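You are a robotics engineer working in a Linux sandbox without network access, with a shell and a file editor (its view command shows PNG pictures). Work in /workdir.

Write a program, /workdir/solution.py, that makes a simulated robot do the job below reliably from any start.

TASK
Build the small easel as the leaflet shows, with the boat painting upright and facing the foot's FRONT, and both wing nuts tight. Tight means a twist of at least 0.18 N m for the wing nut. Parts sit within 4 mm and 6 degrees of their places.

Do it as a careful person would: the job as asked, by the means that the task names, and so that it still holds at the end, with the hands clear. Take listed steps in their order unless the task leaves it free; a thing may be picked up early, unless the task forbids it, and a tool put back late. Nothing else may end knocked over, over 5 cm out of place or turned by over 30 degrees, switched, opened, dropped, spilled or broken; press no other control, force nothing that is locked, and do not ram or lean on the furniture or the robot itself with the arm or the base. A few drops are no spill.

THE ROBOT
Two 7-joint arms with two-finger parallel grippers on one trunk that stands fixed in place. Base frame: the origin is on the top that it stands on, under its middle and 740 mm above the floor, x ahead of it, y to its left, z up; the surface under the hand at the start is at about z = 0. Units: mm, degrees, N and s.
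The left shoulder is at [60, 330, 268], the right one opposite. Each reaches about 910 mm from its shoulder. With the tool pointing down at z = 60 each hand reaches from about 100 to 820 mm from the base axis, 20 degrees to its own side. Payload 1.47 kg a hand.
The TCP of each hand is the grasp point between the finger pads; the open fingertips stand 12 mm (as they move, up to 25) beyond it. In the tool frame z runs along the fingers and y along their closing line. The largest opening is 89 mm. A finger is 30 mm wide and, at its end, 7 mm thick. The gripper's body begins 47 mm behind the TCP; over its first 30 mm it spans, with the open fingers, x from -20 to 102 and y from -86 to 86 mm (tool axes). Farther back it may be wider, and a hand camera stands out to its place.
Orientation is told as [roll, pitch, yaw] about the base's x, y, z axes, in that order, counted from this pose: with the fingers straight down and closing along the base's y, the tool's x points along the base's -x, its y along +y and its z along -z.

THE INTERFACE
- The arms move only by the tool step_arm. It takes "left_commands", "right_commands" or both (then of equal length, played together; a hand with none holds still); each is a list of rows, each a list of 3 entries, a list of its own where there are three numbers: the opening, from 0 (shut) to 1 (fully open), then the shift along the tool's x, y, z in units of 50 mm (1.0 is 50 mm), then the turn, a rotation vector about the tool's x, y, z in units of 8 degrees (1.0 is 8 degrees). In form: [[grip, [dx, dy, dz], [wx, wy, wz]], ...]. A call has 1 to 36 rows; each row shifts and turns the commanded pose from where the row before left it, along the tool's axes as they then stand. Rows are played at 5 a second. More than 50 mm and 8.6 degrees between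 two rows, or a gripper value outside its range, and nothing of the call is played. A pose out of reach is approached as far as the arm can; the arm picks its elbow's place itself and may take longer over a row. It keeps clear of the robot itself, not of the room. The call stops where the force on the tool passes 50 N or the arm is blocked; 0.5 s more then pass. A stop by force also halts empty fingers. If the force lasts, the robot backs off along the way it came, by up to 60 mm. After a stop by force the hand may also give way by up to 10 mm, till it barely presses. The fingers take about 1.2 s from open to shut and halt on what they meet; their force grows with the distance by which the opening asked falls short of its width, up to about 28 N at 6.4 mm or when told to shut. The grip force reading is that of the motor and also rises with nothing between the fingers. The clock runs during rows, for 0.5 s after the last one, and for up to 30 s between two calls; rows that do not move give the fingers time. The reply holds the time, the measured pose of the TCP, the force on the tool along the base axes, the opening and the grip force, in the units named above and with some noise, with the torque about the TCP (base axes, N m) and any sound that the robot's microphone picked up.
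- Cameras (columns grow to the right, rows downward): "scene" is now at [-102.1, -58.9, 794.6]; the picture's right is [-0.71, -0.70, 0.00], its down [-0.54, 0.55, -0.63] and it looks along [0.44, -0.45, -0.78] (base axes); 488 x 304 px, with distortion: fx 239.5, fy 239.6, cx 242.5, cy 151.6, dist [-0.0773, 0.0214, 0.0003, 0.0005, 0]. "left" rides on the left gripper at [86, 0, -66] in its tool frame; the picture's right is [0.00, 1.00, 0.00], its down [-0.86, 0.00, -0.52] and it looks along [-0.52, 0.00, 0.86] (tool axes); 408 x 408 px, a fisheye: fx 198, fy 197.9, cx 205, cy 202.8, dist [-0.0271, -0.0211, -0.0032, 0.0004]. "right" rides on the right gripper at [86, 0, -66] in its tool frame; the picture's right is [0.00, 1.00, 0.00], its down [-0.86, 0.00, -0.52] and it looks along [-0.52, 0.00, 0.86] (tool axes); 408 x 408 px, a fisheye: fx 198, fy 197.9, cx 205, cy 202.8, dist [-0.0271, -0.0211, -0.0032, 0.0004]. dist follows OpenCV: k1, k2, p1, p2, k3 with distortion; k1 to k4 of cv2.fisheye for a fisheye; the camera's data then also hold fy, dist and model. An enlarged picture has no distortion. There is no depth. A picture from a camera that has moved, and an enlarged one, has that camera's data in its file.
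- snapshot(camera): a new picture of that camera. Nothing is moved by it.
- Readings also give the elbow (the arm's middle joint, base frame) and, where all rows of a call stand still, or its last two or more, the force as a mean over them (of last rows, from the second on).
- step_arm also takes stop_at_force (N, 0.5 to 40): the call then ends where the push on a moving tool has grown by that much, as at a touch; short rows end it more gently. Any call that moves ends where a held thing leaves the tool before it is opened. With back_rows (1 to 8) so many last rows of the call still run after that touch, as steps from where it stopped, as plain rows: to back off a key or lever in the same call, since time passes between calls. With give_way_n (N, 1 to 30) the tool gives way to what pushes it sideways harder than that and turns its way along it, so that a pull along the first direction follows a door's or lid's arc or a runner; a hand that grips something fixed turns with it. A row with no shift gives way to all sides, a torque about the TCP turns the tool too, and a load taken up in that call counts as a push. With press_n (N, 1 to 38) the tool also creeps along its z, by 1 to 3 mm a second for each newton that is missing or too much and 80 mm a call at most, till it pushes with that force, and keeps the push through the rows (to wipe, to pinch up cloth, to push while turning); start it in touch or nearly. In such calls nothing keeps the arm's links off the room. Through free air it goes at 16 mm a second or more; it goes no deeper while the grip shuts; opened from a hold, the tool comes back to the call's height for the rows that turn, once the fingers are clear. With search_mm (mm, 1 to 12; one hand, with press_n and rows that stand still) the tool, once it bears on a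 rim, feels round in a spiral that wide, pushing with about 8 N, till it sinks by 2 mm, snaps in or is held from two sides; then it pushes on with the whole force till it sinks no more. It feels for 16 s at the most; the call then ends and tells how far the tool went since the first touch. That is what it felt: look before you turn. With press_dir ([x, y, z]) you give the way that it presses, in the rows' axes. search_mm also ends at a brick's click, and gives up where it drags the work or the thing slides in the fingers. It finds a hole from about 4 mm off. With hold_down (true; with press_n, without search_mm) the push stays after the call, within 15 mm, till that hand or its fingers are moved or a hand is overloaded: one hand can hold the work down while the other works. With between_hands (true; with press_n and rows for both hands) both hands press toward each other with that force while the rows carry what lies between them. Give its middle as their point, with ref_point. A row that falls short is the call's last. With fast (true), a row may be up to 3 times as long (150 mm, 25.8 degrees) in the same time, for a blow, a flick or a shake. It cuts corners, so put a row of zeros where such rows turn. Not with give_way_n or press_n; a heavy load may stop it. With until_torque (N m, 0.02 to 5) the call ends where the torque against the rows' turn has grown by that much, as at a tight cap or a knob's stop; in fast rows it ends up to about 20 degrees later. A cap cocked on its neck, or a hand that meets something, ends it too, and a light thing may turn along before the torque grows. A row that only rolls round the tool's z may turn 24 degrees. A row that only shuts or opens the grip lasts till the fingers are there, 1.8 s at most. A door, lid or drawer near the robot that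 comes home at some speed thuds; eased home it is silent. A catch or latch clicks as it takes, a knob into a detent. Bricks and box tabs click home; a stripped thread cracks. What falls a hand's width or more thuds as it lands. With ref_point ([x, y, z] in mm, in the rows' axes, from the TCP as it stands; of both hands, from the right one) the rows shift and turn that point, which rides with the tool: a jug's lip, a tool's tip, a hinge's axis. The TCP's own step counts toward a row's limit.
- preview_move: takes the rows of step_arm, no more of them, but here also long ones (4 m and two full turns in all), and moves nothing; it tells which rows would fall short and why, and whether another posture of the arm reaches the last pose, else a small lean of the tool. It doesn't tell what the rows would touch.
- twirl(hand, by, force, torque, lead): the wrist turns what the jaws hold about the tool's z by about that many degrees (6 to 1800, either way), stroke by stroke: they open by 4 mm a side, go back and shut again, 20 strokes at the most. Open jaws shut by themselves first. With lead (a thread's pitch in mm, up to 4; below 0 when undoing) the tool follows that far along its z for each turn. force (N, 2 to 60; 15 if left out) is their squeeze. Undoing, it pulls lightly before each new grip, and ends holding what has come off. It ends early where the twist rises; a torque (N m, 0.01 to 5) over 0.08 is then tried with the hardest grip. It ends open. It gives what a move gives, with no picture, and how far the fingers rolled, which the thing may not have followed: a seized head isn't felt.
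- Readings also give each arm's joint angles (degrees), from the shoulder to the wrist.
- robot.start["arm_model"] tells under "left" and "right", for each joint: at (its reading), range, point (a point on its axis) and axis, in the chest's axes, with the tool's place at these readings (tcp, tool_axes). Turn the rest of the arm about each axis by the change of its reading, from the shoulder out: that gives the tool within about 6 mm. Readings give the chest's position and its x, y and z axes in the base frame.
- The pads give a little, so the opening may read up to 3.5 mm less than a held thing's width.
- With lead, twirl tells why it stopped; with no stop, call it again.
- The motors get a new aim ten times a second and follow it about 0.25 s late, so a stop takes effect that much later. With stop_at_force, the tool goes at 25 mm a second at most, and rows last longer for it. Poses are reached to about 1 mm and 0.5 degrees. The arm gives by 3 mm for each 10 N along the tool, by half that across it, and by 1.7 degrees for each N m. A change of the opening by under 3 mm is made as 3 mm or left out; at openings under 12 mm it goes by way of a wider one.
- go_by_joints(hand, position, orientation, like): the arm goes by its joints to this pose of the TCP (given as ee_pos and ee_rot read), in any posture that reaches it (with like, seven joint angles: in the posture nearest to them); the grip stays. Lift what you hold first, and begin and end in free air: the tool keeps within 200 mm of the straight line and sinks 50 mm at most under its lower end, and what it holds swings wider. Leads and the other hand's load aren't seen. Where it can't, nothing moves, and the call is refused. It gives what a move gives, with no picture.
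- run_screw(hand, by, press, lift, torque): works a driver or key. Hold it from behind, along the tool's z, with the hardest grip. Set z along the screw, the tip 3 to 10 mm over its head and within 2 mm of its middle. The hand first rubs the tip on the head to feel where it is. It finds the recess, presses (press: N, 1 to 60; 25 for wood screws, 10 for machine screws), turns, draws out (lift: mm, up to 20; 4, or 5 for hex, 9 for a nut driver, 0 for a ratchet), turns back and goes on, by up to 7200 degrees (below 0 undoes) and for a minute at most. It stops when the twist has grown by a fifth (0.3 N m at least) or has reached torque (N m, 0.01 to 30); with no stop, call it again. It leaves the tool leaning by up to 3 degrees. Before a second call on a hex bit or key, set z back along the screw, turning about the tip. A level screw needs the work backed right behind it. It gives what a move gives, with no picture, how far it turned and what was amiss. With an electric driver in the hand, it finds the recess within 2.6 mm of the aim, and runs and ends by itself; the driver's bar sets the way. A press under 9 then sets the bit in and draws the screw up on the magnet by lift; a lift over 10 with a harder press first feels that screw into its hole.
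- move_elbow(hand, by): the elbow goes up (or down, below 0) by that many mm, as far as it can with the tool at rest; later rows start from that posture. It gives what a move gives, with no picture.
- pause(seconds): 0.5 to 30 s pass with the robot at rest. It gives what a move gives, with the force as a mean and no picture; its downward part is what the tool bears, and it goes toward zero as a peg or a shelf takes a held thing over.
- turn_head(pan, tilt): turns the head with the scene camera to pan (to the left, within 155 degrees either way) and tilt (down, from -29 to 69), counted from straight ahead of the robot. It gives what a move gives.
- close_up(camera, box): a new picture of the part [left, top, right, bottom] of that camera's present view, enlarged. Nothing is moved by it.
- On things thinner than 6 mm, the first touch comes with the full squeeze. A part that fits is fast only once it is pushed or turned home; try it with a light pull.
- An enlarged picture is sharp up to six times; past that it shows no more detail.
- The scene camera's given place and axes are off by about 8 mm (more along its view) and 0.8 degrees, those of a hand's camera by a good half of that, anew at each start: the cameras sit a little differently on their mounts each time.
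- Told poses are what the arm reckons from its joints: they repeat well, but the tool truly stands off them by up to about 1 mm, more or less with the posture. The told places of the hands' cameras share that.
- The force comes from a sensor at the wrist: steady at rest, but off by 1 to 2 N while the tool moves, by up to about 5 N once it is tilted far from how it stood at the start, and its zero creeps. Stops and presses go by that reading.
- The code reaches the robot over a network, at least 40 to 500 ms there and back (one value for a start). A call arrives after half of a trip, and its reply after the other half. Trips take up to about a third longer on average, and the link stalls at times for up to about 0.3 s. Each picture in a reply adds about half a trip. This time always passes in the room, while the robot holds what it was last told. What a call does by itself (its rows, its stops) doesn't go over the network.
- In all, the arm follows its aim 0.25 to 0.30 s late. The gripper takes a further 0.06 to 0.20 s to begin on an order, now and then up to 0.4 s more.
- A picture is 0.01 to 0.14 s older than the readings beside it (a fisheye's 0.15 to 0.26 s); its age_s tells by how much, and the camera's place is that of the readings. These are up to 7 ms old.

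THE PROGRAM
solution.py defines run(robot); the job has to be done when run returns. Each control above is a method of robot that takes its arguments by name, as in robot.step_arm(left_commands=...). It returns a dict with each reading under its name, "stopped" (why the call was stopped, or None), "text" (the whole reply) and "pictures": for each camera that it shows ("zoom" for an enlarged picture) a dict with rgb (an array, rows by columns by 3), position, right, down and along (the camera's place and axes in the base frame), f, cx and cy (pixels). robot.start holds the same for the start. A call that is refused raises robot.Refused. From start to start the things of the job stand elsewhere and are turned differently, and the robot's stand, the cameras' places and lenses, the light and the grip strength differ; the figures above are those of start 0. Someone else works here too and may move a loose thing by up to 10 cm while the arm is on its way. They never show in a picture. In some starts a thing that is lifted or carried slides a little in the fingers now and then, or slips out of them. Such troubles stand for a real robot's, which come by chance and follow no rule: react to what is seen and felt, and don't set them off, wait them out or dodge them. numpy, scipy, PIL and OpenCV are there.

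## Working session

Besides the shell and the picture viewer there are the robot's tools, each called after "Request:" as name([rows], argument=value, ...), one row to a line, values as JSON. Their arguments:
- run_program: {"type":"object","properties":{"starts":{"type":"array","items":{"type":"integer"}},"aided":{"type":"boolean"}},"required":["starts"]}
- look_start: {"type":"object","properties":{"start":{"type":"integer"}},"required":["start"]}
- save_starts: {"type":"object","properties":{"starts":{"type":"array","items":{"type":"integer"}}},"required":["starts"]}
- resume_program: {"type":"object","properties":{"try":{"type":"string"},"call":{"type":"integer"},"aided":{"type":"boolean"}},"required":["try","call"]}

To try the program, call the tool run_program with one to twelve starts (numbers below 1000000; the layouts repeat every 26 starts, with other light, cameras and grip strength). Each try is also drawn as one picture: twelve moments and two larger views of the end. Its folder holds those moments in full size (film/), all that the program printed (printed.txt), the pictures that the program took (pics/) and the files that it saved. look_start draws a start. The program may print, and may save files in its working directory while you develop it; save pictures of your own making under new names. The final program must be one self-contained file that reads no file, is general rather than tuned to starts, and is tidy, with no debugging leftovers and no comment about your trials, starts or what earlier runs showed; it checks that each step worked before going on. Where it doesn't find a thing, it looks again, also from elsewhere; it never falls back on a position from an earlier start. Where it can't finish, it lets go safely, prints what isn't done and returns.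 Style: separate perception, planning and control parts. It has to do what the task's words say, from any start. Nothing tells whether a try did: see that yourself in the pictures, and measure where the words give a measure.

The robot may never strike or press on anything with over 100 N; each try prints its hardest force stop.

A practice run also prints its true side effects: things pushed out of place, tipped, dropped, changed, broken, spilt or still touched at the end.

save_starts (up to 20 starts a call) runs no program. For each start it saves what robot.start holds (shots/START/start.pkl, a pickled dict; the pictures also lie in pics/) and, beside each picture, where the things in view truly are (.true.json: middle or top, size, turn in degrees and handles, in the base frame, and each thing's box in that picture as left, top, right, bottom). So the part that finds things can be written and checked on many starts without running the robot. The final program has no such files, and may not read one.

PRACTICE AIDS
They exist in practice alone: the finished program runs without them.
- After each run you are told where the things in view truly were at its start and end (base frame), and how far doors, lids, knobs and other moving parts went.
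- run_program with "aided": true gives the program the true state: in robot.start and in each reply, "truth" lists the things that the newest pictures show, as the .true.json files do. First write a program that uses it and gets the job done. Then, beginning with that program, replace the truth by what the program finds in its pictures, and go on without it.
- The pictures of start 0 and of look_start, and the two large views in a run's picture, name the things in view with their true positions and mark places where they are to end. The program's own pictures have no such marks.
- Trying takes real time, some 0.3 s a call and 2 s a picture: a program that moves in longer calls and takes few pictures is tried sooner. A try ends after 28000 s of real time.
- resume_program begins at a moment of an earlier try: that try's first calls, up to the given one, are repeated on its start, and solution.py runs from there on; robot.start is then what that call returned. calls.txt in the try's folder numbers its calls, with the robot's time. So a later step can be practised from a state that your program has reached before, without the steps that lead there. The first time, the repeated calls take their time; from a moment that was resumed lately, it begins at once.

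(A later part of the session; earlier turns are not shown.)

```bash
cd /workdir/dev; cat src/i_worker2.py; cat src/e_search.py
```

```text
# ======================================================================================
# Control, part 3: looking round for the things
# ======================================================================================

class Scout(Worker):
    """Finds out where everything is, at the start and again after a setback."""

    TALLEST, TALLEST_LOOSE = 275, 135
    AREA = box(-30, 1050, -1150, 450, 0, 0)
    ROUNDS = [(450, 500, -12, (-30, 0, 35, 65)), (210, 480, 10, (80, 35, -10)), (620, 450, 0, (-42, -17, 8, 33, 58))]
    SEARCHES = [((LEAFLET,), 0.2), (WOODEN, 0.35), ((HOLDER,), 0.12), ((PAINTING,), 0), ((NUT,), 0.2), ((CUP,), 0.2)]

    def __init__(self, robot):
        super().__init__(robot)
        self.calibrated = False
        self.asides = itertools.cycle((0, 9, -6))
        self.overviews = []
        self.portraits = {}
        self.columns = self.planner.trunk[:3]

    def survey(self):
        """Look over the table from above, round by round, till nothing is missing; each time from elsewhere."""
        if not self.overviews and self.arm.glide(raised(self.arm.tool, 40), stop_at_force=15):
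            raise Setback('the hand met something on its way up')
        self.planner.expect_unknown(0 if self.calibrated else self.TALLEST)
        self.overviews = []
        self.arm.jaws(WIDEST)
        aside = next(self.asides)
        for number, (reach, distance, slant, bearings) in enumerate(self.ROUNDS):
            for way in np.add(bearings, aside):
                target = (self.arm.chain.shoulder + apply(turn(Z, way), reach * X)) * [1, 1, 0]
                if self.visit(target, distance, [slant], bearings=way + np.array([180, 160, 200])):
                    self.overviews += self.pictures()
            if not number:
                self.forget_what_moved()
                self.planner.expect_unknown(self.TALLEST_LOOSE if self.calibrated else self.TALLEST)
            for kinds, least in self.SEARCHES:
                self.search(kinds, least, list(self.scene) if self.calibrated else [])
            if not self.scene.missing():
                break
        landmarks = {LEAFLET, FOOT, HOLDER, PAINTING} - set(self.scene.steps_left()[:1])
        if landmarks & set(self.scene.missing()):
            lacking = ', '.join(kind.name for kind in self.scene.missing())
            if not self.scene.of_kind(PAINTING):
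                self.scene[:] = [thing for thing in self.scene if thing.kind is not HOLDER]
            raise Setback(f'not in sight: {lacking}')
        self.planner.expect_unknown(0)
        if not self.calibrated:
            self.calibrate()
        self.refine()
        self.planner.extend_ground()

    def portray(self, things):
        """A wide and a close picture from high above the first of the things."""
        if not self.visit(things[0].middle * [1, 1, 0], 460, (-20, 0, 15, -35)):
            return []
        views = self.pictures(np.vstack([thing.corners for thing in things]))
        self.overviews.append(views[0])
        return views

    def look_round(self, corners, distance, sides, wide=True):
        """Slanting pictures of the room between the corners, from each of the sides that the arm can get to."""
        middle, views = (corners.min(0) + corners.max(0)) / 2, []
        for side in sides:
            if self.visit(middle, distance, (50, 35), bearings=side + np.array([0, -20, 20])):
                views += self.pictures(corners, wide=wide)
        return views

    def forget_what_moved(self):
        for thing in [thing for thing in self.scene if thing.kind is not LEAFLET and thing.place is None]:
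            fit = locate(thing, self.overviews, self.scene, 2.5)
            if fit.support < thing.kind.least_support or apart(fit.pose, thing.pose)[0] > 4:
                print('doubtful', thing.kind.name, round(fit.support, 2))  # DEV
                fit = locate(thing, self.portray([thing]), self.scene, 5)
                if fit.support > thing.kind.least_support:
                    self.scene.move(thing, fit.pose)
                elif thing.kind is not FOOT or not any(other.place is not None for other in self.scene):
                    self.scene.remove(thing)

    def candidates(self, kinds, least, known):
        if kinds == [PAINTING]:
            return [Guess(PAINTING, 0, *apply(holder.pose, along * X)[:2], bearing(holder.pose[:3, 0]), 1.0, IN_HOLDER)
                    for holder in self.scene.of_kind(HOLDER) for along in (0, -20, 20)]
        screens = [(thing.kind.shape, thing.pose) for thing in self.scene
                   if thing not in known and (thing.middle[2] > 40 or thing.kind is FOOT)]
        table = TableMap(self.overviews, self.AREA, screens + [(Shape.of(self.columns), np.eye(4))], known)
        if not self.calibrated:
            guesses = [guess for kind in kinds for guess in table.guesses(kind, least)]
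            return sorted(guesses, key=lambda guess: -guess.score)
        guesses = [guess for kind in kinds for guess in table.guesses(kind, least / 2, lifts=(0, 26))]
        for guess in guesses:
            guess.score *= min(1, 1 - self.planner.beyond(guess.thing().middle) / 250)
        return sorted((guess for guess in guesses if guess.score > least / 2), key=lambda guess: -guess.score)

    def search(self, kinds, least, known):
        """Look closely at the likeliest spots for what is missing of the kinds; it may lie on the known things."""
        kinds = [kind for kind in kinds if kind in self.scene.missing()]
        guesses = self.candidates(kinds, least, known) if kinds else []
        misses = 0
        while misses < 4:
            beneath = known + self.scene.of_kind(HOLDER) * (kinds == [PAINTING])
            taken = self.columns.at(np.eye(4), 20) + self.planner.things(beneath)[1:]
            first = next((guess for guess in guesses
                          if guess.kind in self.scene.missing() and not guess.overlaps(taken)), None)
            if first is None:
                return
            near = [guess for guess in guesses if guess.kind in self.scene.missing() and guess.overlaps(first.boxes)
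                    and not guess.overlaps(taken)]
            rivals = [guess for guess in near if guess.score > 0.6 * first.score][:10]
            views = self.portray([guess.thing() for guess in rivals])
            thing = self.identify(rivals, views)
            if thing:
                self.scene.append(thing)
                self.portraits[thing] = views
            else:
                guesses = [guess for guess in guesses if guess not in near]
                misses += 1

    def identify(self, rivals, views):
        if rivals[0].kind is LEAFLET:
            found = leaflet_near(rivals[0].thing(), self.overviews)
            return None if found is None else Thing(LEAFLET, found, ROUGH)
        if self.calibrated and rivals[0].kind not in (HOLDER, PAINTING):
            guessed = rivals[0].thing()
            ways = [way for way in rivals[0].yaw + np.array([70, 290, 190, 110, 250, 10])
                    if self.planner.beyond(guessed.middle - apply(turn(Z, way), 250 * X)) < 80]
            sides = self.look_round(np.vstack([guessed.corners - 20, guessed.corners + 20]), 330, ways[:3], wide=False)
            keep('fallen', views + sides, [(KINDS.index(g.kind), g.rest, g.x, g.y, g.yaw, g.score, g.height) for g in rivals])  # DEV
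            thing = recognise_fallen(rivals, views[1:] + sides, self.scene)
            note('fallen', rivals[0].kind.name, rivals[0].score, len(sides), thing and (thing.middle.round(), thing.pose[2, :3].round(2)))  # DEV
        else:
            thing = recognise(rivals, views, self.scene)
        if thing and thing.kind is PAINTING:
            for side in (0, -1, 1):
                ways = bearing(side * thing.pose[:3, 1]) + np.array([0, -30, 30, -55, 55])
                if side and self.visit(thing.middle, 430, (35, 25), bearings=ways):
                    self.overviews += self.pictures()
                in_front = picture_faces_front(thing.pose, self.overviews, self.scene)
                if in_front is not None:
                    return replace(thing, pose=thing.pose @ turn(Z, 0 if in_front else 180))
            return None
        return thing

    def calibrate(self):
        """Find how the camera sits on its mount, by looking at the foot from all round."""
        foot = self.scene.foot
        groups = []
        for slant, distance, count in ((31, 230, 4), (0, 230, 1), (52, 260, 2)):
            for sector in np.arange(count) * 360 / count:
                if self.visit(foot.middle, distance, [slant], bearings=sector + np.linspace(0, 200 / count, 5)):
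                    groups.append(self.pictures(foot.corners, wide=False))
        found = calibrate(FOOT.shape, foot.pose, groups)
        if found is None:
            raise Setback('the camera could not be checked against the foot')
        self.arm.mount, foot.pose = found
        foot.doubt = 0.5
        self.calibrated = True

    def refine(self):
        """Measure the newly found things again in their pictures, now with the camera's true place."""
        for view in self.overviews + sum(self.portraits.values(), []):
            view.mount = self.arm.mount
        for thing in [thing for thing in self.scene if thing.doubt >= ROUGH]:
            if thing.kind is LEAFLET:
                found = leaflet_near(thing, self.overviews)
                if found is not None:
                    thing.pose, thing.doubt = found, 5.0
            else:
                rise = IN_HOLDER * (thing.kind is PAINTING) - thing.kind.lowest(thing.pose)
                thing.pose, thing.doubt = raised(thing.kind.level(thing.pose), rise), 1.5
                thing.pose = measure(thing, self.portraits[thing], self.scene, 7).pose


# ======================================================================================
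# Perception, part 2: finding the things on the table
# ======================================================================================

def disc(radius):
    return cv2.getStructuringElement(cv2.MORPH_ELLIPSE, (2 * radius + 1, 2 * radius + 1))


def footprint(solids, size):
    """The cells of a map that the solids, given in cells, cover as seen from above."""
    covered = np.zeros(size, np.uint8)
    for solid in solids:
        cv2.fillConvexPoly(covered, cv2.convexHull(np.int32(solid[:, 1::-1].round())), 1)
    return covered


def silhouettes(view, things):
    """The pixels of a view that the things cover."""
    covered = np.zeros(view.size[::-1], np.uint8)
    for corners in (apply(thing.pose, solid) for thing in things for solid in thing.kind.shape.solids):
        pixels = view.project((corners[:, None] + corners).reshape(-1, 3) / 2)
        cv2.fillConvexPoly(covered, cv2.convexHull(np.int32(pixels.round())), 1)
    return cv2.dilate(covered, disc(1))


def light_cue(tone):
    return tone[..., 0]


def ink_cue(tone):
    """How much darker than the paper round it a pixel is."""
    light = light_cue(tone)
    return np.clip((cv2.morphologyEx(light, cv2.MORPH_CLOSE, np.ones((31, 31), np.uint8)) - light - 0.1) / 0.4, 0, 1)


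def grey_edge_cue(tone):
    """How much the lightness changes at a pixel that is away from all colour."""
    spread = cv2.morphologyEx(light_cue(tone), cv2.MORPH_GRADIENT, np.ones((3, 3), np.uint8))
    return np.clip((spread - 0.06) / 0.16, 0, 1) * (1 - cv2.dilate(warmth(tone), np.ones((5, 5), np.uint8)))


@dataclass
class Pattern:
    """Points, in levels of equal height, where a cue should be strong (weight above 0) or absent (below 0)."""

    cue: callable
    points: np.ndarray
    weights: np.ndarray

    @classmethod
    def of(cls, cue, present, absent):
        return cls(cue, np.vstack([present, absent]),
                   np.r_[np.full(len(present), 1 / len(present)), np.full(len(absent), -1 / len(absent))])


@functools.lru_cache(maxsize=None)
def pattern(kind, rest):
    """How a thing that lies in this way shows on the table map: by its outline or, the leaflet, by its drawings."""
    if kind is LEAFLET:
        points = np.array([(x, 0, z) for x in range(-200, 201, 3) for z in LEAFLET_LINES])
        inked = np.array([any(left <= x <= right for left, right in LEAFLET_LINES[z]) for x, _, z in points])
        return Pattern.of(ink_cue, apply(BOARD, points[inked]), apply(BOARD, points[~inked]))
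    covered = footprint([apply(kind.resting(170, 170, 0, rest), solid) for solid in kind.shape.solids], (340, 340))
    away = cv2.distanceTransform(1 - covered, cv2.DIST_L2, 3)
    cue, height, near, far = (grey_edge_cue, 24, 12, 26) if kind is CUP else (warmth, 12, 4, 11)
    present, absent = (np.c_[np.argwhere(cells) - 170, np.full(cells.sum(), height)]
                       for cells in (covered > 0, (away > near) & (away < far)))
    return Pattern.of(cue, present, absent)


@dataclass(eq=False)
class Guess:
    """Where a thing may lie, and how well the table map bears that out."""

    kind: Kind
    rest: int
    x: float
    y: float
    yaw: float
    score: float
    height: float = 0.0

    def thing(self, turned=0.0):
        if self.kind is LEAFLET:
            return Thing(LEAFLET, shift(self.x, self.y) @ turn(Z, self.yaw), ROUGH)
        resting = self.kind.resting(self.x, self.y, self.yaw + turned, self.rest)
        return Thing(self.kind, shift(z=self.height) @ resting, ROUGH)

    def boxes(self):
        return self.kind.shape.boxes.at(self.thing().pose)

    def overlaps(self, boxes):
        return self.boxes.gaps(boxes).min() < -6


class TableMap:
    """What several views show of a part of the table, laid out as if seen from straight above."""

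    CELL = 3.0

    def __init__(self, views, area, screens=(), known=()):
        self.views, self.screens = views, screens
        xs, ys = (np.arange(*span, self.CELL) for span in area[:2])
        self.grid = np.stack(np.meshgrid(xs, ys, 0.0, indexing='ij'), -1)[:, :, 0]
        self.cues, self.layers = {}, {}
        self.unexplained = [np.float32(1 - silhouettes(view, known)) for view in views]

    def layer(self, cue, height):
        """A cue's mean over the views on a level plane, but for what the known things explain.

        Steep views count most, and screened ones not at all.
        """
        if cue not in self.cues:
            self.cues[cue] = [cue(tones(view.smooth)) for view in self.views]
        if (cue, height) not in self.layers:
            points = self.grid + Z * height
            few = points[::4, ::4]
            total, weights = np.zeros((2, *points.shape[:2]))
            for view, picture, unexplained in zip(self.views, self.cues[cue], self.unexplained):
                pixels = view.project(points).astype(np.float32)
                weight = view.clear(few.reshape(-1, 3), self.screens).reshape(few.shape[:2])
                steepness = unit(view.camera[:3, 3] - few)[..., 2]
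                weight = cv2.erode(weight.astype(np.float32), np.ones((5, 5))) * steepness ** 4
                weight = cv2.resize(weight, points.shape[1::-1]) * view.within(pixels)
                share = 1 if cue is light_cue else cv2.remap(unexplained, pixels, None, cv2.INTER_LINEAR)
                total += weight * share * cv2.remap(picture, pixels, None, cv2.INTER_LINEAR)
                weights += weight * (0.15 + 0.85 * share)
            self.layers[cue, height] = (total / (weights + 1e-4)).astype(np.float32)
        return self.layers[cue, height]

    def table(self):
        """The cells within the outline of the largest light patch, the table's top, and those well inside it."""
        light = self.layer(light_cue, 0)
        patches = np.uint8(light > np.percentile(light, 93) - 0.27)
        patches = cv2.morphologyEx(patches, cv2.MORPH_OPEN, np.ones((5, 5), np.uint8))
        _, labels, sizes, _ = cv2.connectedComponentsWithStats(patches)
        top = np.uint8(labels == 1 + sizes[1:, cv2.CC_STAT_AREA].argmax())
        outline = cv2.dilate(cv2.fillConvexPoly(0 * top, cv2.convexHull(cv2.findNonZero(top)), 1), disc(4))
        return outline, cv2.erode(cv2.dilate(top, disc(20)), disc(24)) | cv2.erode(outline, disc(30))

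    def matches(self, marks, yaw, lift):
        """How well the pattern, turned by this angle and lifted by so much, fits at each cell."""
        points = apply(turn(Z, yaw), marks.points)
        cells = np.round(points[:, :2] / self.CELL).astype(int)
        half = np.abs(cells).max(0)
        score = 0
        for height in np.unique(marks.points[:, 2]):
            level = marks.points[:, 2] == height
            kernel = np.zeros(2 * half + 1, np.float32)
            np.add.at(kernel, tuple((cells[level] + half).T), marks.weights[level])
            layer = self.layer(marks.cue, height + lift)
            score = score + cv2.filter2D(layer, -1, kernel, borderType=cv2.BORDER_CONSTANT)
        return score

    def guesses(self, kind, least, turns=None, lifts=(0,)):
        """Where a thing of this kind may lie, the likeliest first."""
        size = np.ptp(kind.shape.corners, axis=0).max()
        outline, inland = self.table
        plausible = outline if size > 150 else outline * (0.4 + 0.6 * inland)
        found = []
        for rest in range(len(kind.rests) if kind is NUT else 1):
            yaws = np.arange(0, 360 / kind.likeness(rest), np.clip(900 / size, 4, 30)) if turns is None else turns
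            scores = np.max([[self.matches(pattern(kind, rest), yaw, lift) for yaw in yaws] for lift in lifts], 0)
            best = scores.max(0) * plausible
            for i, j in np.argwhere((best > least) & (best == cv2.dilate(best, disc(5)))):
                found.append(Guess(kind, rest, *self.grid[i, j, :2], yaws[scores[:, i, j].argmax()], best[i, j]))
        return sorted(found, key=lambda guess: -guess.score)


def measure(thing, views, scene, spread, yaw_spread=None):
    """Fit a thing that stands on something level; `spread` is how far off it may be."""
    size = np.linalg.norm(np.ptp(thing.kind.shape.corners, axis=0))
    shapes = [thing.kind.shape] + [LOADED_HOLDER] * (thing.kind is HOLDER and not scene.of_kind(PAINTING))
    rise = 0.6 * spread if thing.doubt >= ROUGH else 0.5
    spreads = [spread, spread, rise, 0.15, 0.15, yaw_spread or 100 * spread / size]
    fits = [fit_shape(shape, thing.pose, views, spreads, pose(thing.middle), scene.around(thing)) for shape in shapes]
    return max(fits, key=lambda fit: fit.support)


def locate(thing, views, scene, spread):
    """Measure a thing, and try the poses too that would fit nearly as well.

    A loose wing nut may have rolled into another rest, and a long part may have been pushed along.
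    """
    kind, fit = thing.kind, measure(thing, views, scene, spread)
    middle = apply(fit.pose, kind.shape.middle)
    if kind is NUT and thing.place is None and fit.support < 0.85:
        pivot, spreads = pose(middle), [3, 3, 0.5, 0.15, 0.15, 12]
        guesses = [NUT.resting(*middle[:2], bearing(side * fit.pose[:3, 0]), rest)
                   for rest in range(len(NUT.rests)) for side in (1, -1)]
    elif kind is PAINTING or kind.ends and thing.place is None and fit.support < 0.96:
        axes = np.roll(fit.pose[:3, :3], -np.ptp(kind.shape.corners, axis=0).argmax(), 1)
        pivot, spreads = pose(middle, axes), [14, 1.5, 1.5, 0.5, 1, 1]
        guesses = [pose(axes[:, 0] * way) @ fit.pose for way in (0, -30, 30, -60, 60)]
    else:
        return fit
    best = max((fit_shape(kind.shape, guess, views, spreads, pivot, scene.around(thing)) for guess in guesses),
               key=lambda fit: fit.support)
    better = best.support > fit.support + 0.04 and best.points > 0.7 * fit.points
    return best if better and max(apart(best.pose, fit.pose)) > 3 else fit


def picture_faces_front(T, views, scene):
    """Whether the painting's blue side is the one that this pose takes for its front; None if neither is in sight."""
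    blues = []
    for side in (-1, 1):
        points = apply(T, list(itertools.product(range(-60, 61, 15), [side * 8.5], range(30, 101, 10))))
        blue = [0.0]
        for view in views:
            pixels = view.project(points)
            seen = view.within(pixels) & (unit(view.camera[:3, 3] - points) @ T[:3, 1] * side > 0.2)
            seen[seen] = view.clear(points[seen], [pair for pair in scene.around() if pair[0] is not PAINTING.shape])
            if seen.sum() > 20:
                blue.append(np.mean(tones(view.sample(pixels[seen]))[:, 1] < -0.25))
        blues.append(max(blue))
    return bool(blues[0] > blues[1]) if abs(blues[0] - blues[1]) > 0.3 else None


def seen_in_place(part, views, scene, least):
    """The pose in which the views show a part in its place on the easel, or None if they do not."""
    kind, others = part.kind, scene.around(part)
    slack = THREAD / 2 if kind is NUT else 0
    seat = shift(z=-slack) @ scene.foot.pose @ part.place
    pivot = seat @ pose(kind.shape.middle)

    def likeliest(guesses, spread):
        fits = [fit_shape(kind.shape, guess, views, spread, pivot, others) for guess in guesses]
        return max(fits, key=lambda fit: fit.support * fit.merit * fit.points)

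    if kind is NUT:
        fit = likeliest([seat @ turn(Z, yaw) for yaw in range(0, 180, 30)], [1.5, 1.5, 2.5, 0.3, 0.3, 15])
    elif kind is PAINTING:
        in_groove = likeliest([seat @ shift(x=x) for x in (0, -8, 8, -16, 16)], [2, 0.5, 0.5, 0.2, 0.2, 0.15])
        fit = likeliest([in_groove.pose], [1, 1.5, 1.5, 0.7, 0.7, 0.5])
    else:
        fit = likeliest([seat], [1.5, 1.5, 1.5, 0.7, 0.7, 1])
    off = np.abs(apply(fit.pose, kind.shape.middle) - pivot[:3, 3]) - slack * Z
    backward = kind is PAINTING and picture_faces_front(fit.pose, views, scene) is False
    if kind is CLAMP:
        right, wrong = (evidence(kind.shape, T, views, others) for T in kind.either_way(fit.pose))
        backward = wrong > 1.7 * right > 0
    print('final', kind.name, len(views), round(fit.support, 2), fit.points, pose_twist(inverse(seat) @ fit.pose).round(1), backward)  # DEV
    return fit.pose if fit.support > least and off.max() < 4 and not backward else None


def leaflet_near(thing, views):
    """The leaflet's pose, measured anew round this one; None if the views do not bear it out."""
    x, y, yaw = *thing.pose[:2, 3], bearing(thing.pose[:3, 0])
    table = TableMap(views, box(x - 300, x + 300, y - 300, y + 300, 0, 0))
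    found = table.guesses(LEAFLET, 0.42, yaw + np.arange(-6, 7))
    return found[0].thing().pose if found else None


def recognise(rivals, views, scene):
    """Of the guesses for one spot, the thing that close views from above bear out best; or None."""
    best, highest = None, 0
    if rivals[0].kind is NUT:
        rivals = [replace(rivals[0], rest=rest) for rest in range(len(NUT.rests))]
    for guess in rivals:
        for turned in range(0, 360, 45 if guess.kind is NUT else 180):
            thing = guess.thing(turned)
            fit = measure(thing, views, scene, 8, 18 if guess.kind is NUT else None)
            merit = fit.merit + 0.5 * guess.score - 0.08 * (guess.rest > 0)
            merit += 0.25 * np.log1p(fit.points) * (guess.kind in WOODEN)
            if fit.support > guess.kind.least_support and merit > highest:
                best, highest = replace(thing, pose=fit.pose), merit
    print('   recognise', [(g.kind.name, g.rest, round(float(g.score), 2)) for g in rivals][:3], '-> none') if best is None else None  # DEV
    return best


def draped(thing, scene):
    """The pose in which a thing would come to lie if it sank straight down onto the table and the low things there."""
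    offsets = apply(thing.pose, thing.kind.shape.edges[::3, :3]) - thing.middle
    columns = (offsets + thing.middle) * [1, 1, 0] + np.arange(1, 60, 2)[:, None, None] * Z
    covered = np.zeros(columns.size // 3, bool)
    for other in scene:
        if other.middle[2] < 60 and np.linalg.norm(other.middle - thing.middle) < 280:
            back = inverse(other.pose)
            covered |= other.kind.shape.hides(apply(back, columns.reshape(-1, 3)), apply(back, thing.middle + 1e5 * Z))
    heights = 2 * covered.reshape(len(columns), -1).sum(0) - offsets[:, 2]
    plane = np.c_[np.ones(len(offsets)), offsets[:, :2]]
    z, a, b = linprog([1, 0, 0], -plane, -heights, bounds=[(0, None), (-1, 1), (-1, 1)]).x
    return shift(*thing.middle[:2], z) @ turn(np.degrees(np.arctan([b, -a, 0]))) @ pose(-thing.middle) @ thing.pose


def fallen_poses(guess, scene):
    """The poses to try for a thing that may have fallen: each rest and turn, on the table and on what lies there."""
    kind = guess.kind
    step, offsets = (45, [0]) if kind in (NUT, CUP) else (180, [0, -15, 15, -30, 30])
    for rest, offset in itertools.product(range(len(kind.rests)), offsets):
        for turned in range(0, 360 // kind.likeness(rest), step):
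            thing = replace(guess, rest=rest).thing(turned)
            thing.pose = pose(apply(turn(Z, guess.yaw), offset * X)) @ thing.pose
            on_others = draped(thing, scene)
            if np.abs(apply(on_others - thing.pose, kind.shape.corners)).max() > 4:
                yield on_others
            if abs(offset) < 20:
                yield thing.pose


def recognise_fallen(rivals, views, scene):
    """The same for a thing that may lie any way up or askew, from views of several sides."""
    others = sum((thing.kind.shape.boxes.at(thing.pose) for thing in scene), Boxes.of([]))
    best, highest = None, 0.35
    for kind, guess in {guess.kind: guess for guess in reversed(rivals)}.items():
        def fitted(T):
            spread = [5, 5, 2, 6, 6, 18] if kind in (NUT, CUP) else [8, 5, 3, 8, 2, 3]
            pivot = pose(apply(T, kind.shape.middle)) @ turn(Z, guess.yaw)
            return fit_shape(kind.shape, T, views, spread, pivot, scene.around())

        def is_borne(T):
            lowest = kind.lowest(kind.level(T))
            return -3 < lowest < 3 or (lowest > 0 and kind.shape.boxes.at(T).gaps(others).min() < 3)

        fits = sorted(map(fitted, fallen_poses(guess, scene)), key=lambda fit: -fit.merit)
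        fits = fits[:3] + [fit for fit in fits[3:] if is_borne(fit.pose)][:4]
        for fit in fits + [fitted(fit.pose) for fit in fits]:
            merit = fit.merit + 0.03 * (abs(kind.level(fit.pose)[2, :3] @ kind.rests[0][2, :3] - 1) < 1e-6)
            print('      ', kind.name, 'sup %.2f merit %.3f low %.1f' % (fit.support, fit.merit, kind.lowest(fit.pose)), apply(fit.pose, kind.shape.middle).round(), fit.pose[2, :3].round(2)) if fit.support > 0.6 and is_borne(fit.pose) else None  # DEV
            if fit.support > 0.6 and merit > highest and is_borne(fit.pose):
                found = kind.level(max(filter(is_borne, kind.either_way(fit.pose)),
                                       key=lambda T: evidence(kind.shape, T, views, scene.around())))
                lowest = kind.lowest(found)
                best, highest = Thing(kind, shift(z=-lowest * (lowest < 3)) @ found, 1.5), merit
    return best
```

```bash
cd /workdir/dev; cat src/i_worker.py; cat sheet.py; ls ../runs/082_start285/pics | wc -l; sed -n 1,250p ../runs/082_start285/calls.txt | awk '{printf "%s:%s:%s  ", $1,$2,$4} END {print ""}' | fold -w 220
```

```text
# ======================================================================================
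# Control, part 2: getting about, looking, taking and putting down
# ======================================================================================

# How far a thing may have moved in the fingers, and how much better a picture must bear that out to be believed.
SLIDES = [([0.6, 0.5, 0.6, 0.3, 0.4, 0.3], 0), ([0.7, 0.6, 5, 0.4, 4, 0.3], 0.04), ([6, 0.7, 6, 0.5, 6, 0.5], 0.1)]
SWINGS = [([0.5, 0.5, 0.3, 0.3, 2.5, 0.3], 0)]


class Worker:
    """The working arm, with what it knows of the things on the table."""

    def __init__(self, robot):
        self.arm, self.idle = Arm(robot, 'right'), Arm(robot, 'left')
        self.scene = Scene()
        self.planner = Planner(self.arm.chain, trunk_boxes(self.arm.chain, self.idle.chain), self.scene)
        self.held = self.hold = None
        self.way_out, self.way_back = [], None
        self.parked = False

    @property
    def bulk(self):
        hand = hand_boxes(round(self.arm.opening))
        return hand + self.held.kind.shape.boxes.at(inverse(self.hold.tool)) if self.held else hand

    # ---- getting about

    def travel(self, posture):
        arm = self.arm
        way = self.planner.way(arm.posture, posture, self.bulk, self.planner.obstacles([self.held]), bool(self.held))
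        if way is None:
            raise Setback('there is no free way for the arm')
        departure, postures, arrival = way
        self.glide(departure)
        for posture in postures:
            arm.swing(posture)
            self.check_hold()
        self.glide(arrival)

    def glide(self, goal, **options):
        distance, angle = apart(self.arm.aim, goal)
        stopped = self.arm.glide(goal, **options) if distance > 1.5 or angle > 1 else None
        self.check_hold()
        if stopped:
            raise Setback(f'the hand was stopped: {stopped}')

    def visit(self, target, distance, slants, **choice):
        """Go where the camera sees the target; tells whether there is such a place."""
        postures = self.planner.stations(target, distance, slants, self.bulk, **choice)
        if not len(postures):
            return False
        effort = self.planner.strain(postures) + np.abs(postures - self.arm.posture).max(1) / 40
        self.travel(postures[effort.argmin()])
        return True

    # ---- looking

    def pictures(self, *spots, wide=True):
        """A wide picture, and a close-up of each set of points."""
        views = [self.arm.snapshot()] if wide else []
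        views += [self.arm.close_up(points) for points in spots]
        for view in views if self.held else ():
            view.blockers.append((self.held.kind.shape, self.arm.tool @ inverse(self.hold.tool)))
        return views

    def sight(self, thing, around, wide=True):
        """Measure a thing from where the hand is; tells whether it is about where it was thought to be."""
        points = apply(thing.pose, thing.kind.shape.edges[:, :3])
        away = np.linalg.norm(points - around, axis=1)
        views = self.pictures(points[away < max(100, away.min() + 40)], wide=wide)
        fit = locate(thing, views, self.scene, 2 + 1.5 * thing.doubt)
        note('sight', thing, fit, views)  # DEV
        if fit.support < 0.5:
            return False
        self.scene.move(thing, fit.pose)
        thing.doubt = min(thing.doubt, 1.0)
        return True

    def measure_hold(self, ways=SLIDES):
        """Measure how the held thing sits between the fingers, and whether it has slid in one of these ways."""
        shape = self.held.kind.shape
        self.arm.rest()
        tool = self.arm.tool
        points = apply(inverse(self.hold.tool), shape.edges[:, :3])
        view = self.arm.close_up(apply(tool, points[points[:, 0] > min(10, points[:, 0].max() - 30)]), margin=20)
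        guess, pivot = tool @ inverse(self.hold.tool), tool @ shift(z=fingertip_depth(self.hold.width) - 6)
        pivot = pivot @ turn(Y, np.degrees(np.arctan2(-tool[2, 0], -tool[2, 2])))
        fits = [fit_shape(shape, guess, [view], spread, pivot) for spread, _ in ways]
        print('   ', [(round(float(f.support), 2), round(float(f.merit), 3), pose_twist(inverse(pivot) @ f.pose @ inverse(guess) @ pivot)[::2].round(1).tolist()) for f in fits])  # DEV
        fit = fits[np.argmax([fit.merit - margin for fit, (_, margin) in zip(fits, ways)])]
        self.held.pose = guess  # DEV
        note('hold' if fit is fits[0] else 'SLID', self.held, fit, [view], pivot)  # DEV
        if fit.support < 0.45:
            raise Setback(f'the {self.held.kind.name} does not sit in the fingers as it should')
        self.held.pose, self.hold = fit.pose, replace(self.hold, tool=inverse(fit.pose) @ tool)

    # ---- taking and putting down

    @property
    def holding(self):
        return self.held is not None and -min(6, self.hold.width / 2) < self.arm.opening - self.hold.width < 2.5

    def check_hold(self):
        if self.held:
            self.held.pose = self.arm.tool @ inverse(self.hold.tool)
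            if not self.holding:
                raise Setback(f'the {self.held.kind.name} is not between the fingers')

    def reach_round(self, transfer):
        """Take a last look at the thing, and lower the open fingers round it."""
        arm, thing, grasp = self.arm, transfer.thing, transfer.grasp
        planned = thing.pose @ grasp.tool
        self.travel(transfer.hover)
        arm.jaws(transfer.opening + 10)
        if not self.sight(thing, planned[:3, 3]):
            raise Setback(f'the {thing.kind.name} is not where it was')
        tool = thing.kind.level(thing.pose) @ grasp.tool
        if max(apart(tool, planned)) > 10:
            raise Setback(f'the {thing.kind.name} has moved')
        arm.jaws(transfer.opening)
        arm.hold_at(raised(tool, 30))
        if arm.glide(tool, stop_at_force=6):
            note('touch', arm.tool[2, 3] - tool[2, 3], arm.force)  # DEV
            if arm.tool[2, 3] > tool[2, 3] + 2.5:
                self.planner.shunned += [(tool @ twin, 3) for twin in HALF_TURN]
                raise Setback(f'the fingers met something over the {thing.kind.name}')
        if not self.sight(thing, tool[:3, 3], wide=False) or apart(thing.pose @ grasp.tool, tool)[0] > 12:
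            raise Setback(f'the {thing.kind.name} has moved between the fingers')

    def close_on(self, thing, grasp):
        arm = self.arm
        arm.jaws(0)
        arm.rest()
        grip = inverse(thing.pose) @ arm.tool
        centred = grip @ shift(y=(inverse(grip) @ grasp.tool)[1, 3])
        self.held, self.hold = thing, replace(grasp, tool=pose(centred[:3, 3], grasp.tool[:3, :3]))
        note('closed', arm.opening, arm.force, pose_twist(inverse(grasp.tool) @ grip))  # DEV
        self.check_hold()

    def take(self, transfer):
        thing = transfer.thing
        self.reach_round(transfer)
        headroom = self.planner.headroom(thing)
        if headroom == LIFT and (thing.kind is PAINTING or thing.kind.lowest(thing.pose) < 2):
            self.way_back = transfer.hover, thing.pose
        self.close_on(thing, transfer.grasp)
        self.glide(raised(self.arm.aim, headroom), step=12)
        drop_test(self, transfer)  # DEV

    def withdraw(self):
        clear = self.planner.escape(self.arm.aim, self.bulk, self.planner.obstacles([self.held]), self.arm.posture)
        self.glide(self.arm.aim @ shift(z=-40) if clear is None else clear, stop_at_force=4)

    def release(self, spare=8):
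        """Open the fingers if they are shut, and draw the hand back."""
        if not self.arm.grip:
            self.arm.jaws(self.arm.opening + spare)
        self.held = self.hold = None
        self.way_out, self.way_back = [], None
        self.withdraw()

    def put_down(self, target):
        arm, thing = self.arm, self.held
        tool = letting_go(thing.kind, self.hold, target)
        arm.hold_at(raised(tool, 30))
        arm.glide(raised(tool, -4), step=4, stop_at_force=4)
        arm.rest()
        self.check_hold()
        note('put', pose_twist(inverse(target) @ thing.pose), arm.force)  # DEV
        if arm.tool[2, 3] > tool[2, 3] + 6:
            raise Setback(f'something lies where the {thing.kind.name} was to go')
        thing.pose, thing.doubt = target, 1.0
        self.release()
        thing.doubt = 4.0
        if not self.sight(thing, self.arm.tool[:3, 3]):
            raise Setback(f'the {thing.kind.name} does not lie as it was meant to')

    def pull(self, transfer):
        arm, thing, grasp = self.arm, transfer.thing, transfer.grasp
        self.reach_round(transfer)
        if grasp.closes:
            arm.jaws(0)
        arm.glide(transfer.target @ grasp.tool, step=6, stop_at_force=20)
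        arm.rest()
        note('pulled', arm.force, arm.opening)  # DEV
        slack = pose(unit(grasp.tool[:3, 2] * [1, 1, 0]) * (0 if grasp.closes else 5))
        self.scene.move(thing, thing.kind.level(arm.aim @ inverse(grasp.tool) @ slack))
        arm.jaws(transfer.opening)
        self.glide(raised(thing.pose @ slack @ inverse(thing.pose) @ arm.aim, HOVER))
        thing.doubt = 8.0
        if not self.sight(thing, arm.tool[:3, 3]):
            raise Setback(f'the {thing.kind.name} did not come along')

    def roll_over(self, target):
        """Give the held part to the left hand in this pose, which rolls it the right way up, and take it back."""
        arm, left, thing = self.arm, self.idle, self.held
        end = min(thing.kind.ends, key=lambda end: apart(target @ end.tool, CLUTCHES[0])[0])
        arm.hold_at(target @ self.hold.tool)
        self.parked = False
        left.swing(left.chain.postures(target @ end.tool @ shift(z=-80))[0][0, 0])
        left.jaws(end.width + 22)
        if left.glide(target @ end.tool, stop_at_force=6):
            raise Setback(f'the left hand met the {thing.kind.name}')
        left.jaws(0)
        if abs(left.opening - end.width) > 4:
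            raise Setback(f'the left hand has no hold of the {thing.kind.name}')
        arm.jaws(arm.opening + 22)
        self.held = self.hold = self.way_back = None
        self.glide(raised(arm.aim, 80), stop_at_force=6)
        clutch = max(CLUTCHES, key=lambda clutch: (clutch @ inverse(end.tool))[2, :3] @ thing.kind.rests[0][2, :3])
        left.swing(left.chain.postures(clutch)[0][0, 0])
        thing.pose = clutch @ inverse(end.tool)
        grasp = self.planner.taking_back(thing, arm.aim)
        if grasp is None:
            raise Setback(f'the {thing.kind.name} cannot be taken back from the left hand')
        arm.jaws(grasp.width + 22)
        self.glide(raised(thing.pose @ grasp.tool, HOVER))
        self.glide(thing.pose @ grasp.tool, stop_at_force=6)
        self.close_on(thing, grasp)
        self.park()
        self.lay_down()

    def park(self):
        """Bring the left arm out of the way; what it alone holds is first lowered to the table."""
        left = self.idle
        if not left.grip and left.opening > 8 and not self.holding:
            left.glide(raised(left.aim, -left.aim[2, 3]), stop_at_force=4)
        left.jaws(WIDEST)
        if left.glide(left.tool @ shift(z=-70), stop_at_force=15):
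            raise Setback('the left hand met something as it drew back')
        left.swing(PARKED)
        self.parked = True

    def move(self, transfer):
        """Bring a thing to another place on the table."""
        note('move', transfer.thing.kind.name, transfer.entry is None, transfer.cost, transfer.hover.round())  # DEV
        if transfer.entry is None:
            self.pull(transfer)
            return
        self.take(transfer)
        self.travel(transfer.entry)
        self.measure_hold()
        if transfer.thing.kind.lowest(transfer.target) > HOVER:
            self.roll_over(transfer.target)
        else:
            self.put_down(transfer.target)

    def lay_down(self):
        """Lay the held thing back where it was taken, or else on a free spot."""
        way, self.way_back = self.way_back or self.planner.laying_down(self.held, self.hold), None
        if way:
            self.travel(way[0])
            self.put_down(way[1])

    def free_hands(self):
        """Park the left arm. Lay down what the right hand still holds, or else just open it and draw it back."""
        self.arm.rest()
        self.arm.aim = self.arm.tool
        if not self.parked:
            self.park()
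        way_out, self.way_out = self.way_out, []
        for tool in way_out if self.holding else ():
            self.glide(tool, stop_at_force=15)
        if self.holding:
            with contextlib.suppress(Setback):
                self.lay_down()
        if self.held:
            if self.arm.opening > 2:
                self.arm.glide(raised(self.arm.aim, -self.arm.aim[2, 3]), stop_at_force=4)
            self.scene.remove(self.held)
        self.release()
import cv2,glob,numpy as np,os,sys
run,a,b=sys.argv[1],int(sys.argv[2]),int(sys.argv[3]); size=int(sys.argv[4]) if len(sys.argv)>4 else 220; pat=sys.argv[5] if len(sys.argv)>5 else ''
num=lambda f:int(os.path.basename(f).split('_')[0])
fs=[f for f in sorted(glob.glob(f'/workdir/runs/{run}/pics/*{pat}.png'),key=num) if a<=num(f)<=b]
print(len(fs)); n=1980//size; ims=[]
for f in fs[:n*n]:
    im=cv2.resize(cv2.imread(f),(size,size),interpolation=cv2.INTER_AREA); cv2.putText(im,str(num(f)),(4,18),0,.6,(0,0,255),2); ims.append(im)
while len(ims)%n: ims.append(ims[0]*0)
cv2.imwrite('/workdir/dev/o.png',np.vstack([np.hstack(ims[i:i+n]) for i in range(0,len(ims),n)]))
488
1:0.9:step_arm  2:4.5:step_arm  3:6.7:go_by_joints  4:8.8:go_by_joints  5:11.2:step_arm  6:12.2:step_arm  7:13.5:step_arm  8:15.5:go_by_joints  9:17.5:go_by_joints  10:18.7:pause  11:18.9:snapshot  12:20.8:go_by_joints  
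13:22.0:pause  14:22.3:snapshot  15:23.8:go_by_joints  16:25.2:go_by_joints  17:26.4:pause  18:26.6:snapshot  19:28.9:go_by_joints  20:30.1:pause  21:30.4:snapshot  22:39.6:go_by_joints  23:41.1:go_by_joints  24:42.9:go_
by_joints  25:44.1:pause  26:44.3:snapshot  27:44.7:close_up  28:53.3:go_by_joints  29:54.8:go_by_joints  30:56.0:pause  31:56.3:snapshot  32:56.6:close_up  33:60.1:go_by_joints  34:61.4:pause  35:61.6:snapshot  36:62.0:
close_up  37:64.7:go_by_joints  38:66.0:pause  39:66.2:snapshot  40:66.5:close_up  41:69.4:go_by_joints  42:70.6:pause  43:70.8:snapshot  44:71.2:close_up  45:74.3:go_by_joints  46:75.8:go_by_joints  47:77.0:pause  48:77
.2:snapshot  49:77.6:close_up  50:80.4:go_by_joints  51:81.6:pause  52:81.8:snapshot  53:82.2:close_up  54:84.0:go_by_joints  55:85.3:pause  56:85.5:snapshot  57:85.9:close_up  58:89.4:go_by_joints  59:91.0:go_by_joints 
 60:92.3:pause  61:92.5:snapshot  62:92.8:close_up  63:94.8:go_by_joints  64:96.1:pause  65:96.3:snapshot  66:96.7:close_up  67:101.3:go_by_joints  68:102.5:pause  69:102.7:snapshot  70:103.1:close_up  71:110.0:go_by_joi
nts  72:111.2:pause  73:111.5:snapshot  74:111.8:close_up  75:120.7:go_by_joints  76:122.2:go_by_joints  77:123.4:pause  78:123.7:snapshot  79:124.0:close_up  80:125.7:go_by_joints  81:127.8:go_by_joints  82:129.1:pause 
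 83:129.3:snapshot  84:129.7:close_up  85:132.7:go_by_joints  86:135.3:go_by_joints  87:137.9:go_by_joints  88:139.2:pause  89:139.4:close_up  90:141.4:go_by_joints  91:142.7:pause  92:142.9:close_up  93:145.8:go_by_join
ts  94:147.1:pause  95:147.3:close_up  96:150.2:go_by_joints  97:151.4:pause  98:151.6:close_up  99:153.4:go_by_joints  100:155.0:go_by_joints  101:156.3:pause  102:156.5:close_up  103:158.4:go_by_joints  104:160.2:go_by
_joints  105:161.4:pause  106:161.7:close_up  107:163.4:go_by_joints  108:164.9:go_by_joints  109:166.1:pause  110:166.4:close_up  111:189.1:go_by_joints  112:190.6:go_by_joints  113:192.0:step_arm  114:193.3:pause  115:
193.5:snapshot  116:193.8:close_up  117:195.5:step_arm  118:196.9:step_arm  119:198.1:pause  120:200.1:step_arm  121:201.3:pause  122:201.6:close_up  123:203.9:step_arm  124:205.1:pause  125:206.7:step_arm  126:207.9:ste
p_arm  127:209.6:go_by_joints  128:211.2:go_by_joints  129:212.6:step_arm  130:213.8:pause  131:214.1:close_up  132:215.7:step_arm  133:216.9:pause  134:219.7:step_arm  135:220.9:pause  136:222.3:step_arm  137:231.3:step
_arm  138:232.6:pause  139:232.8:snapshot  140:233.2:close_up  141:251.0:go_by_joints  142:252.4:step_arm  143:253.7:pause  144:253.9:snapshot  145:254.2:close_up  146:255.8:step_arm  147:257.2:step_arm  148:258.4:pause 
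 149:260.4:step_arm  150:261.7:pause  151:261.9:close_up  152:263.6:step_arm  153:264.9:pause  154:266.5:step_arm  155:268.1:go_by_joints  156:269.6:go_by_joints  157:271.2:step_arm  158:272.4:pause  159:272.6:close_up  
160:273.0:close_up  161:275.9:step_arm  162:277.2:pause  163:277.4:close_up  164:277.8:close_up  165:280.3:step_arm  166:281.7:pause  167:281.9:close_up  168:283.1:step_arm  169:284.5:step_arm  170:285.7:pause  171:287.5
:step_arm  172:288.7:pause  173:291.5:step_arm  174:292.5:step_arm  175:293.8:pause  176:295.4:step_arm  177:296.6:pause  178:296.9:close_up  179:298.8:step_arm  180:301.2:step_arm  181:302.4:pause  182:302.6:snapshot  1
83:303.0:close_up  184:308.3:go_by_joints  185:311.2:go_by_joints  186:312.6:step_arm  187:313.8:pause  188:314.1:snapshot  189:314.4:close_up  190:316.8:step_arm  191:318.4:go_by_joints  192:320.1:go_by_joints  193:321.
7:go_by_joints  194:322.9:pause  195:323.2:snapshot  196:325.1:go_by_joints  197:326.3:pause  198:326.6:snapshot  199:328.4:go_by_joints  200:329.6:pause  201:329.9:snapshot  202:331.6:go_by_joints  203:332.8:pause  204:
333.1:snapshot  205:341.9:go_by_joints  206:343.6:go_by_joints  207:344.8:pause  208:345.1:snapshot  209:345.4:close_up  210:356.7:go_by_joints  211:358.3:go_by_joints  212:359.5:pause  213:359.8:snapshot  214:360.1:clos
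e_up  215:366.9:go_by_joints  216:369.3:go_by_joints  217:370.5:pause  218:370.7:snapshot  219:371.1:close_up  220:374.4:go_by_joints  221:375.6:pause  222:375.8:close_up  223:377.7:go_by_joints  224:379.4:go_by_joints  
225:380.6:pause  226:380.8:close_up  227:382.9:go_by_joints  228:384.7:go_by_joints  229:385.9:pause  230:386.1:close_up  231:394.6:step_arm  232:396.8:go_by_joints  233:398.9:go_by_joints  234:400.1:pause  235:400.4:sna
pshot  236:400.7:close_up  237:402.5:go_by_joints  238:404.1:go_by_joints  239:405.4:pause  240:405.6:snapshot  241:405.9:close_up  242:408.7:go_by_joints  243:411.2:go_by_joints  244:412.4:pause  245:412.6:snapshot  246
:413.0:close_up  247:414.7:go_by_joints  248:415.9:pause  249:416.1:snapshot  250:416.5:close_up  
```

View /workdir/runs/082_start285/film.png

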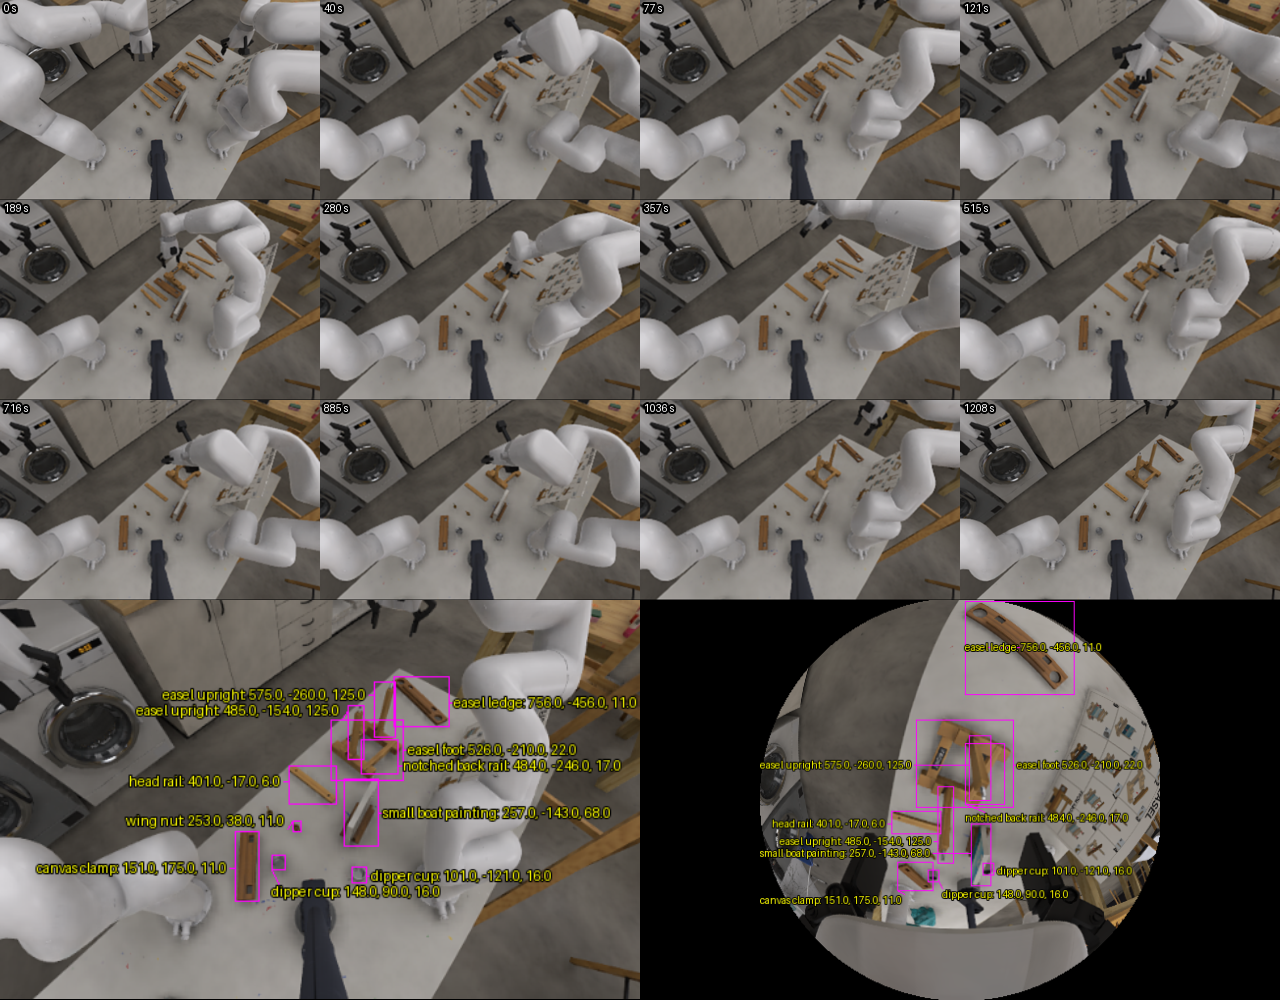

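```bash
cd /workdir/dev; ls ../runs/082_start285/pics/*.png | xargs -n1 basename | sort -n | tr '\n' ' ' | fold -w 220; echo; python sheet.py 082_start285 50 140 220; cat x9.py | head -60
```

```text
000_left.png 000_right.png 000_scene.png 014_right.png 017_right.png 022_right.png 026_right.png 032_right.png 033_zoom.png 039_right.png 040_zoom.png 044_right.png 045_zoom.png 049_right.png 050_zoom.png 053_right.png 0
54_zoom.png 060_right.png 061_zoom.png 064_right.png 065_zoom.png 069_right.png 070_zoom.png 075_right.png 076_zoom.png 080_right.png 081_zoom.png 085_right.png 086_zoom.png 090_right.png 091_zoom.png 096_right.png 097_z
oom.png 102_right.png 103_zoom.png 109_zoom.png 113_zoom.png 116_zoom.png 120_zoom.png 124_zoom.png 129_zoom.png 133_zoom.png 139_right.png 140_zoom.png 147_zoom.png 157_zoom.png 166_right.png 167_zoom.png 172_right.png 
173_zoom.png 179_zoom.png 188_zoom.png 189_zoom.png 192_zoom.png 193_zoom.png 197_zoom.png 209_zoom.png 213_right.png 214_zoom.png 220_right.png 221_zoom.png 227_right.png 230_right.png 234_right.png 237_right.png 241_ri
ght.png 242_zoom.png 247_right.png 248_zoom.png 252_right.png 253_zoom.png 257_zoom.png 261_zoom.png 265_zoom.png 271_right.png 272_zoom.png 276_right.png 277_zoom.png 281_right.png 282_zoom.png 285_right.png 286_zoom.pn
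g 292_right.png 293_zoom.png 299_zoom.png 309_zoom.png 312_zoom.png 315_zoom.png 321_zoom.png 326_right.png 327_zoom.png 333_right.png 334_zoom.png 340_zoom.png 352_zoom.png 355_zoom.png 361_zoom.png 366_right.png 367_zo
om.png 373_right.png 374_zoom.png 380_zoom.png 391_zoom.png 392_zoom.png 395_zoom.png 396_zoom.png 417_right.png 421_right.png 424_right.png 428_right.png 429_zoom.png 434_right.png 435_zoom.png 439_zoom.png 442_zoom.png
 446_zoom.png 452_right.png 453_zoom.png 458_right.png 459_zoom.png 463_right.png 464_zoom.png 467_right.png 468_zoom.png 474_right.png 479_right.png 482_right.png 486_right.png 487_zoom.png 493_right.png 494_zoom.png 49
9_right.png 500_zoom.png 505_right.png 506_zoom.png 509_right.png 510_zoom.png 516_right.png 519_right.png 523_right.png 527_right.png 531_right.png 532_zoom.png 538_right.png 539_zoom.png 543_right.png 544_zoom.png 548_
right.png 549_zoom.png 552_right.png 553_zoom.png 559_right.png 563_right.png 566_right.png 571_right.png 572_zoom.png 577_right.png 578_zoom.png 583_right.png 584_zoom.png 588_right.png 589_zoom.png 592_right.png 593_zo
om.png 599_right.png 604_right.png 607_right.png 611_right.png 612_zoom.png 618_right.png 619_zoom.png 624_right.png 625_zoom.png 629_right.png 630_zoom.png 633_right.png 634_zoom.png 641_right.png 644_right.png 648_righ
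t.png 652_right.png 656_right.png 657_zoom.png 662_right.png 663_zoom.png 667_right.png 668_zoom.png 673_right.png 674_zoom.png 677_right.png 678_zoom.png 684_right.png 688_right.png 691_right.png 695_right.png 696_zoom.
png 701_right.png 702_zoom.png 707_right.png 708_zoom.png 713_right.png 714_zoom.png 717_right.png 718_zoom.png 724_right.png 728_right.png 731_right.png 735_right.png 736_zoom.png 742_right.png 743_zoom.png 748_right.pn
g 749_zoom.png 753_right.png 754_zoom.png 758_right.png 759_zoom.png 765_right.png 768_right.png 772_right.png 776_right.png 780_right.png 781_zoom.png 786_right.png 787_zoom.png 791_right.png 792_zoom.png 796_right.png 
797_zoom.png 801_right.png 802_zoom.png 808_right.png 812_right.png 815_right.png 819_right.png 820_zoom.png 825_right.png 826_zoom.png 831_right.png 832_zoom.png 836_right.png 837_zoom.png 840_right.png 841_zoom.png 
30
exec(open('lib.py').read())
run='079_start275'
gains=white_balance(load(run,'000_right')['rgb'])
def V(n,m=None):
    p=load(run,n); p['rgb']=np.uint8(np.clip(p['rgb']*gains+.5,0,255))
    v=View(p,m)
    w=View(load(run,n-1)) if _g.glob(f'/workdir/runs/{run}*/pics/{n-1:03d}_right.png') and 'zoom' in _g.glob(f'/workdir/runs/{run}*/pics/{n:03d}_*.png')[0] else v
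    v.blockers=[(hand_shape(89),w.told@inverse(CAMERA))] if w.picture.get('model')=='fisheye' else []
    return v
G=shift(578,-309,0)@turn(Z,-133)
best=None
for yaw in (-133,-133+180):
  for dx,dy in itertools.product((-5,5),(-5,5)):
    f=fit_shape(FOOT.shape,shift(578+dx,-309+dy,0)@turn(Z,yaw),[V(n) for n in (123,126,130,133,137)],[7,7,5,.6,.6,2])
    print(yaw,f.support,f.pose[:3,3])
    if best is None or f.support>best.support: best=f
mount,T=calibrate(FOOT.shape,FOOT.level(best.pose),[[V(n)] for n in (123,126,130,133,137,141,146)])
print(T)
pickle.dump((mount,T),open('/tmp/m275.pkl','wb'))
```

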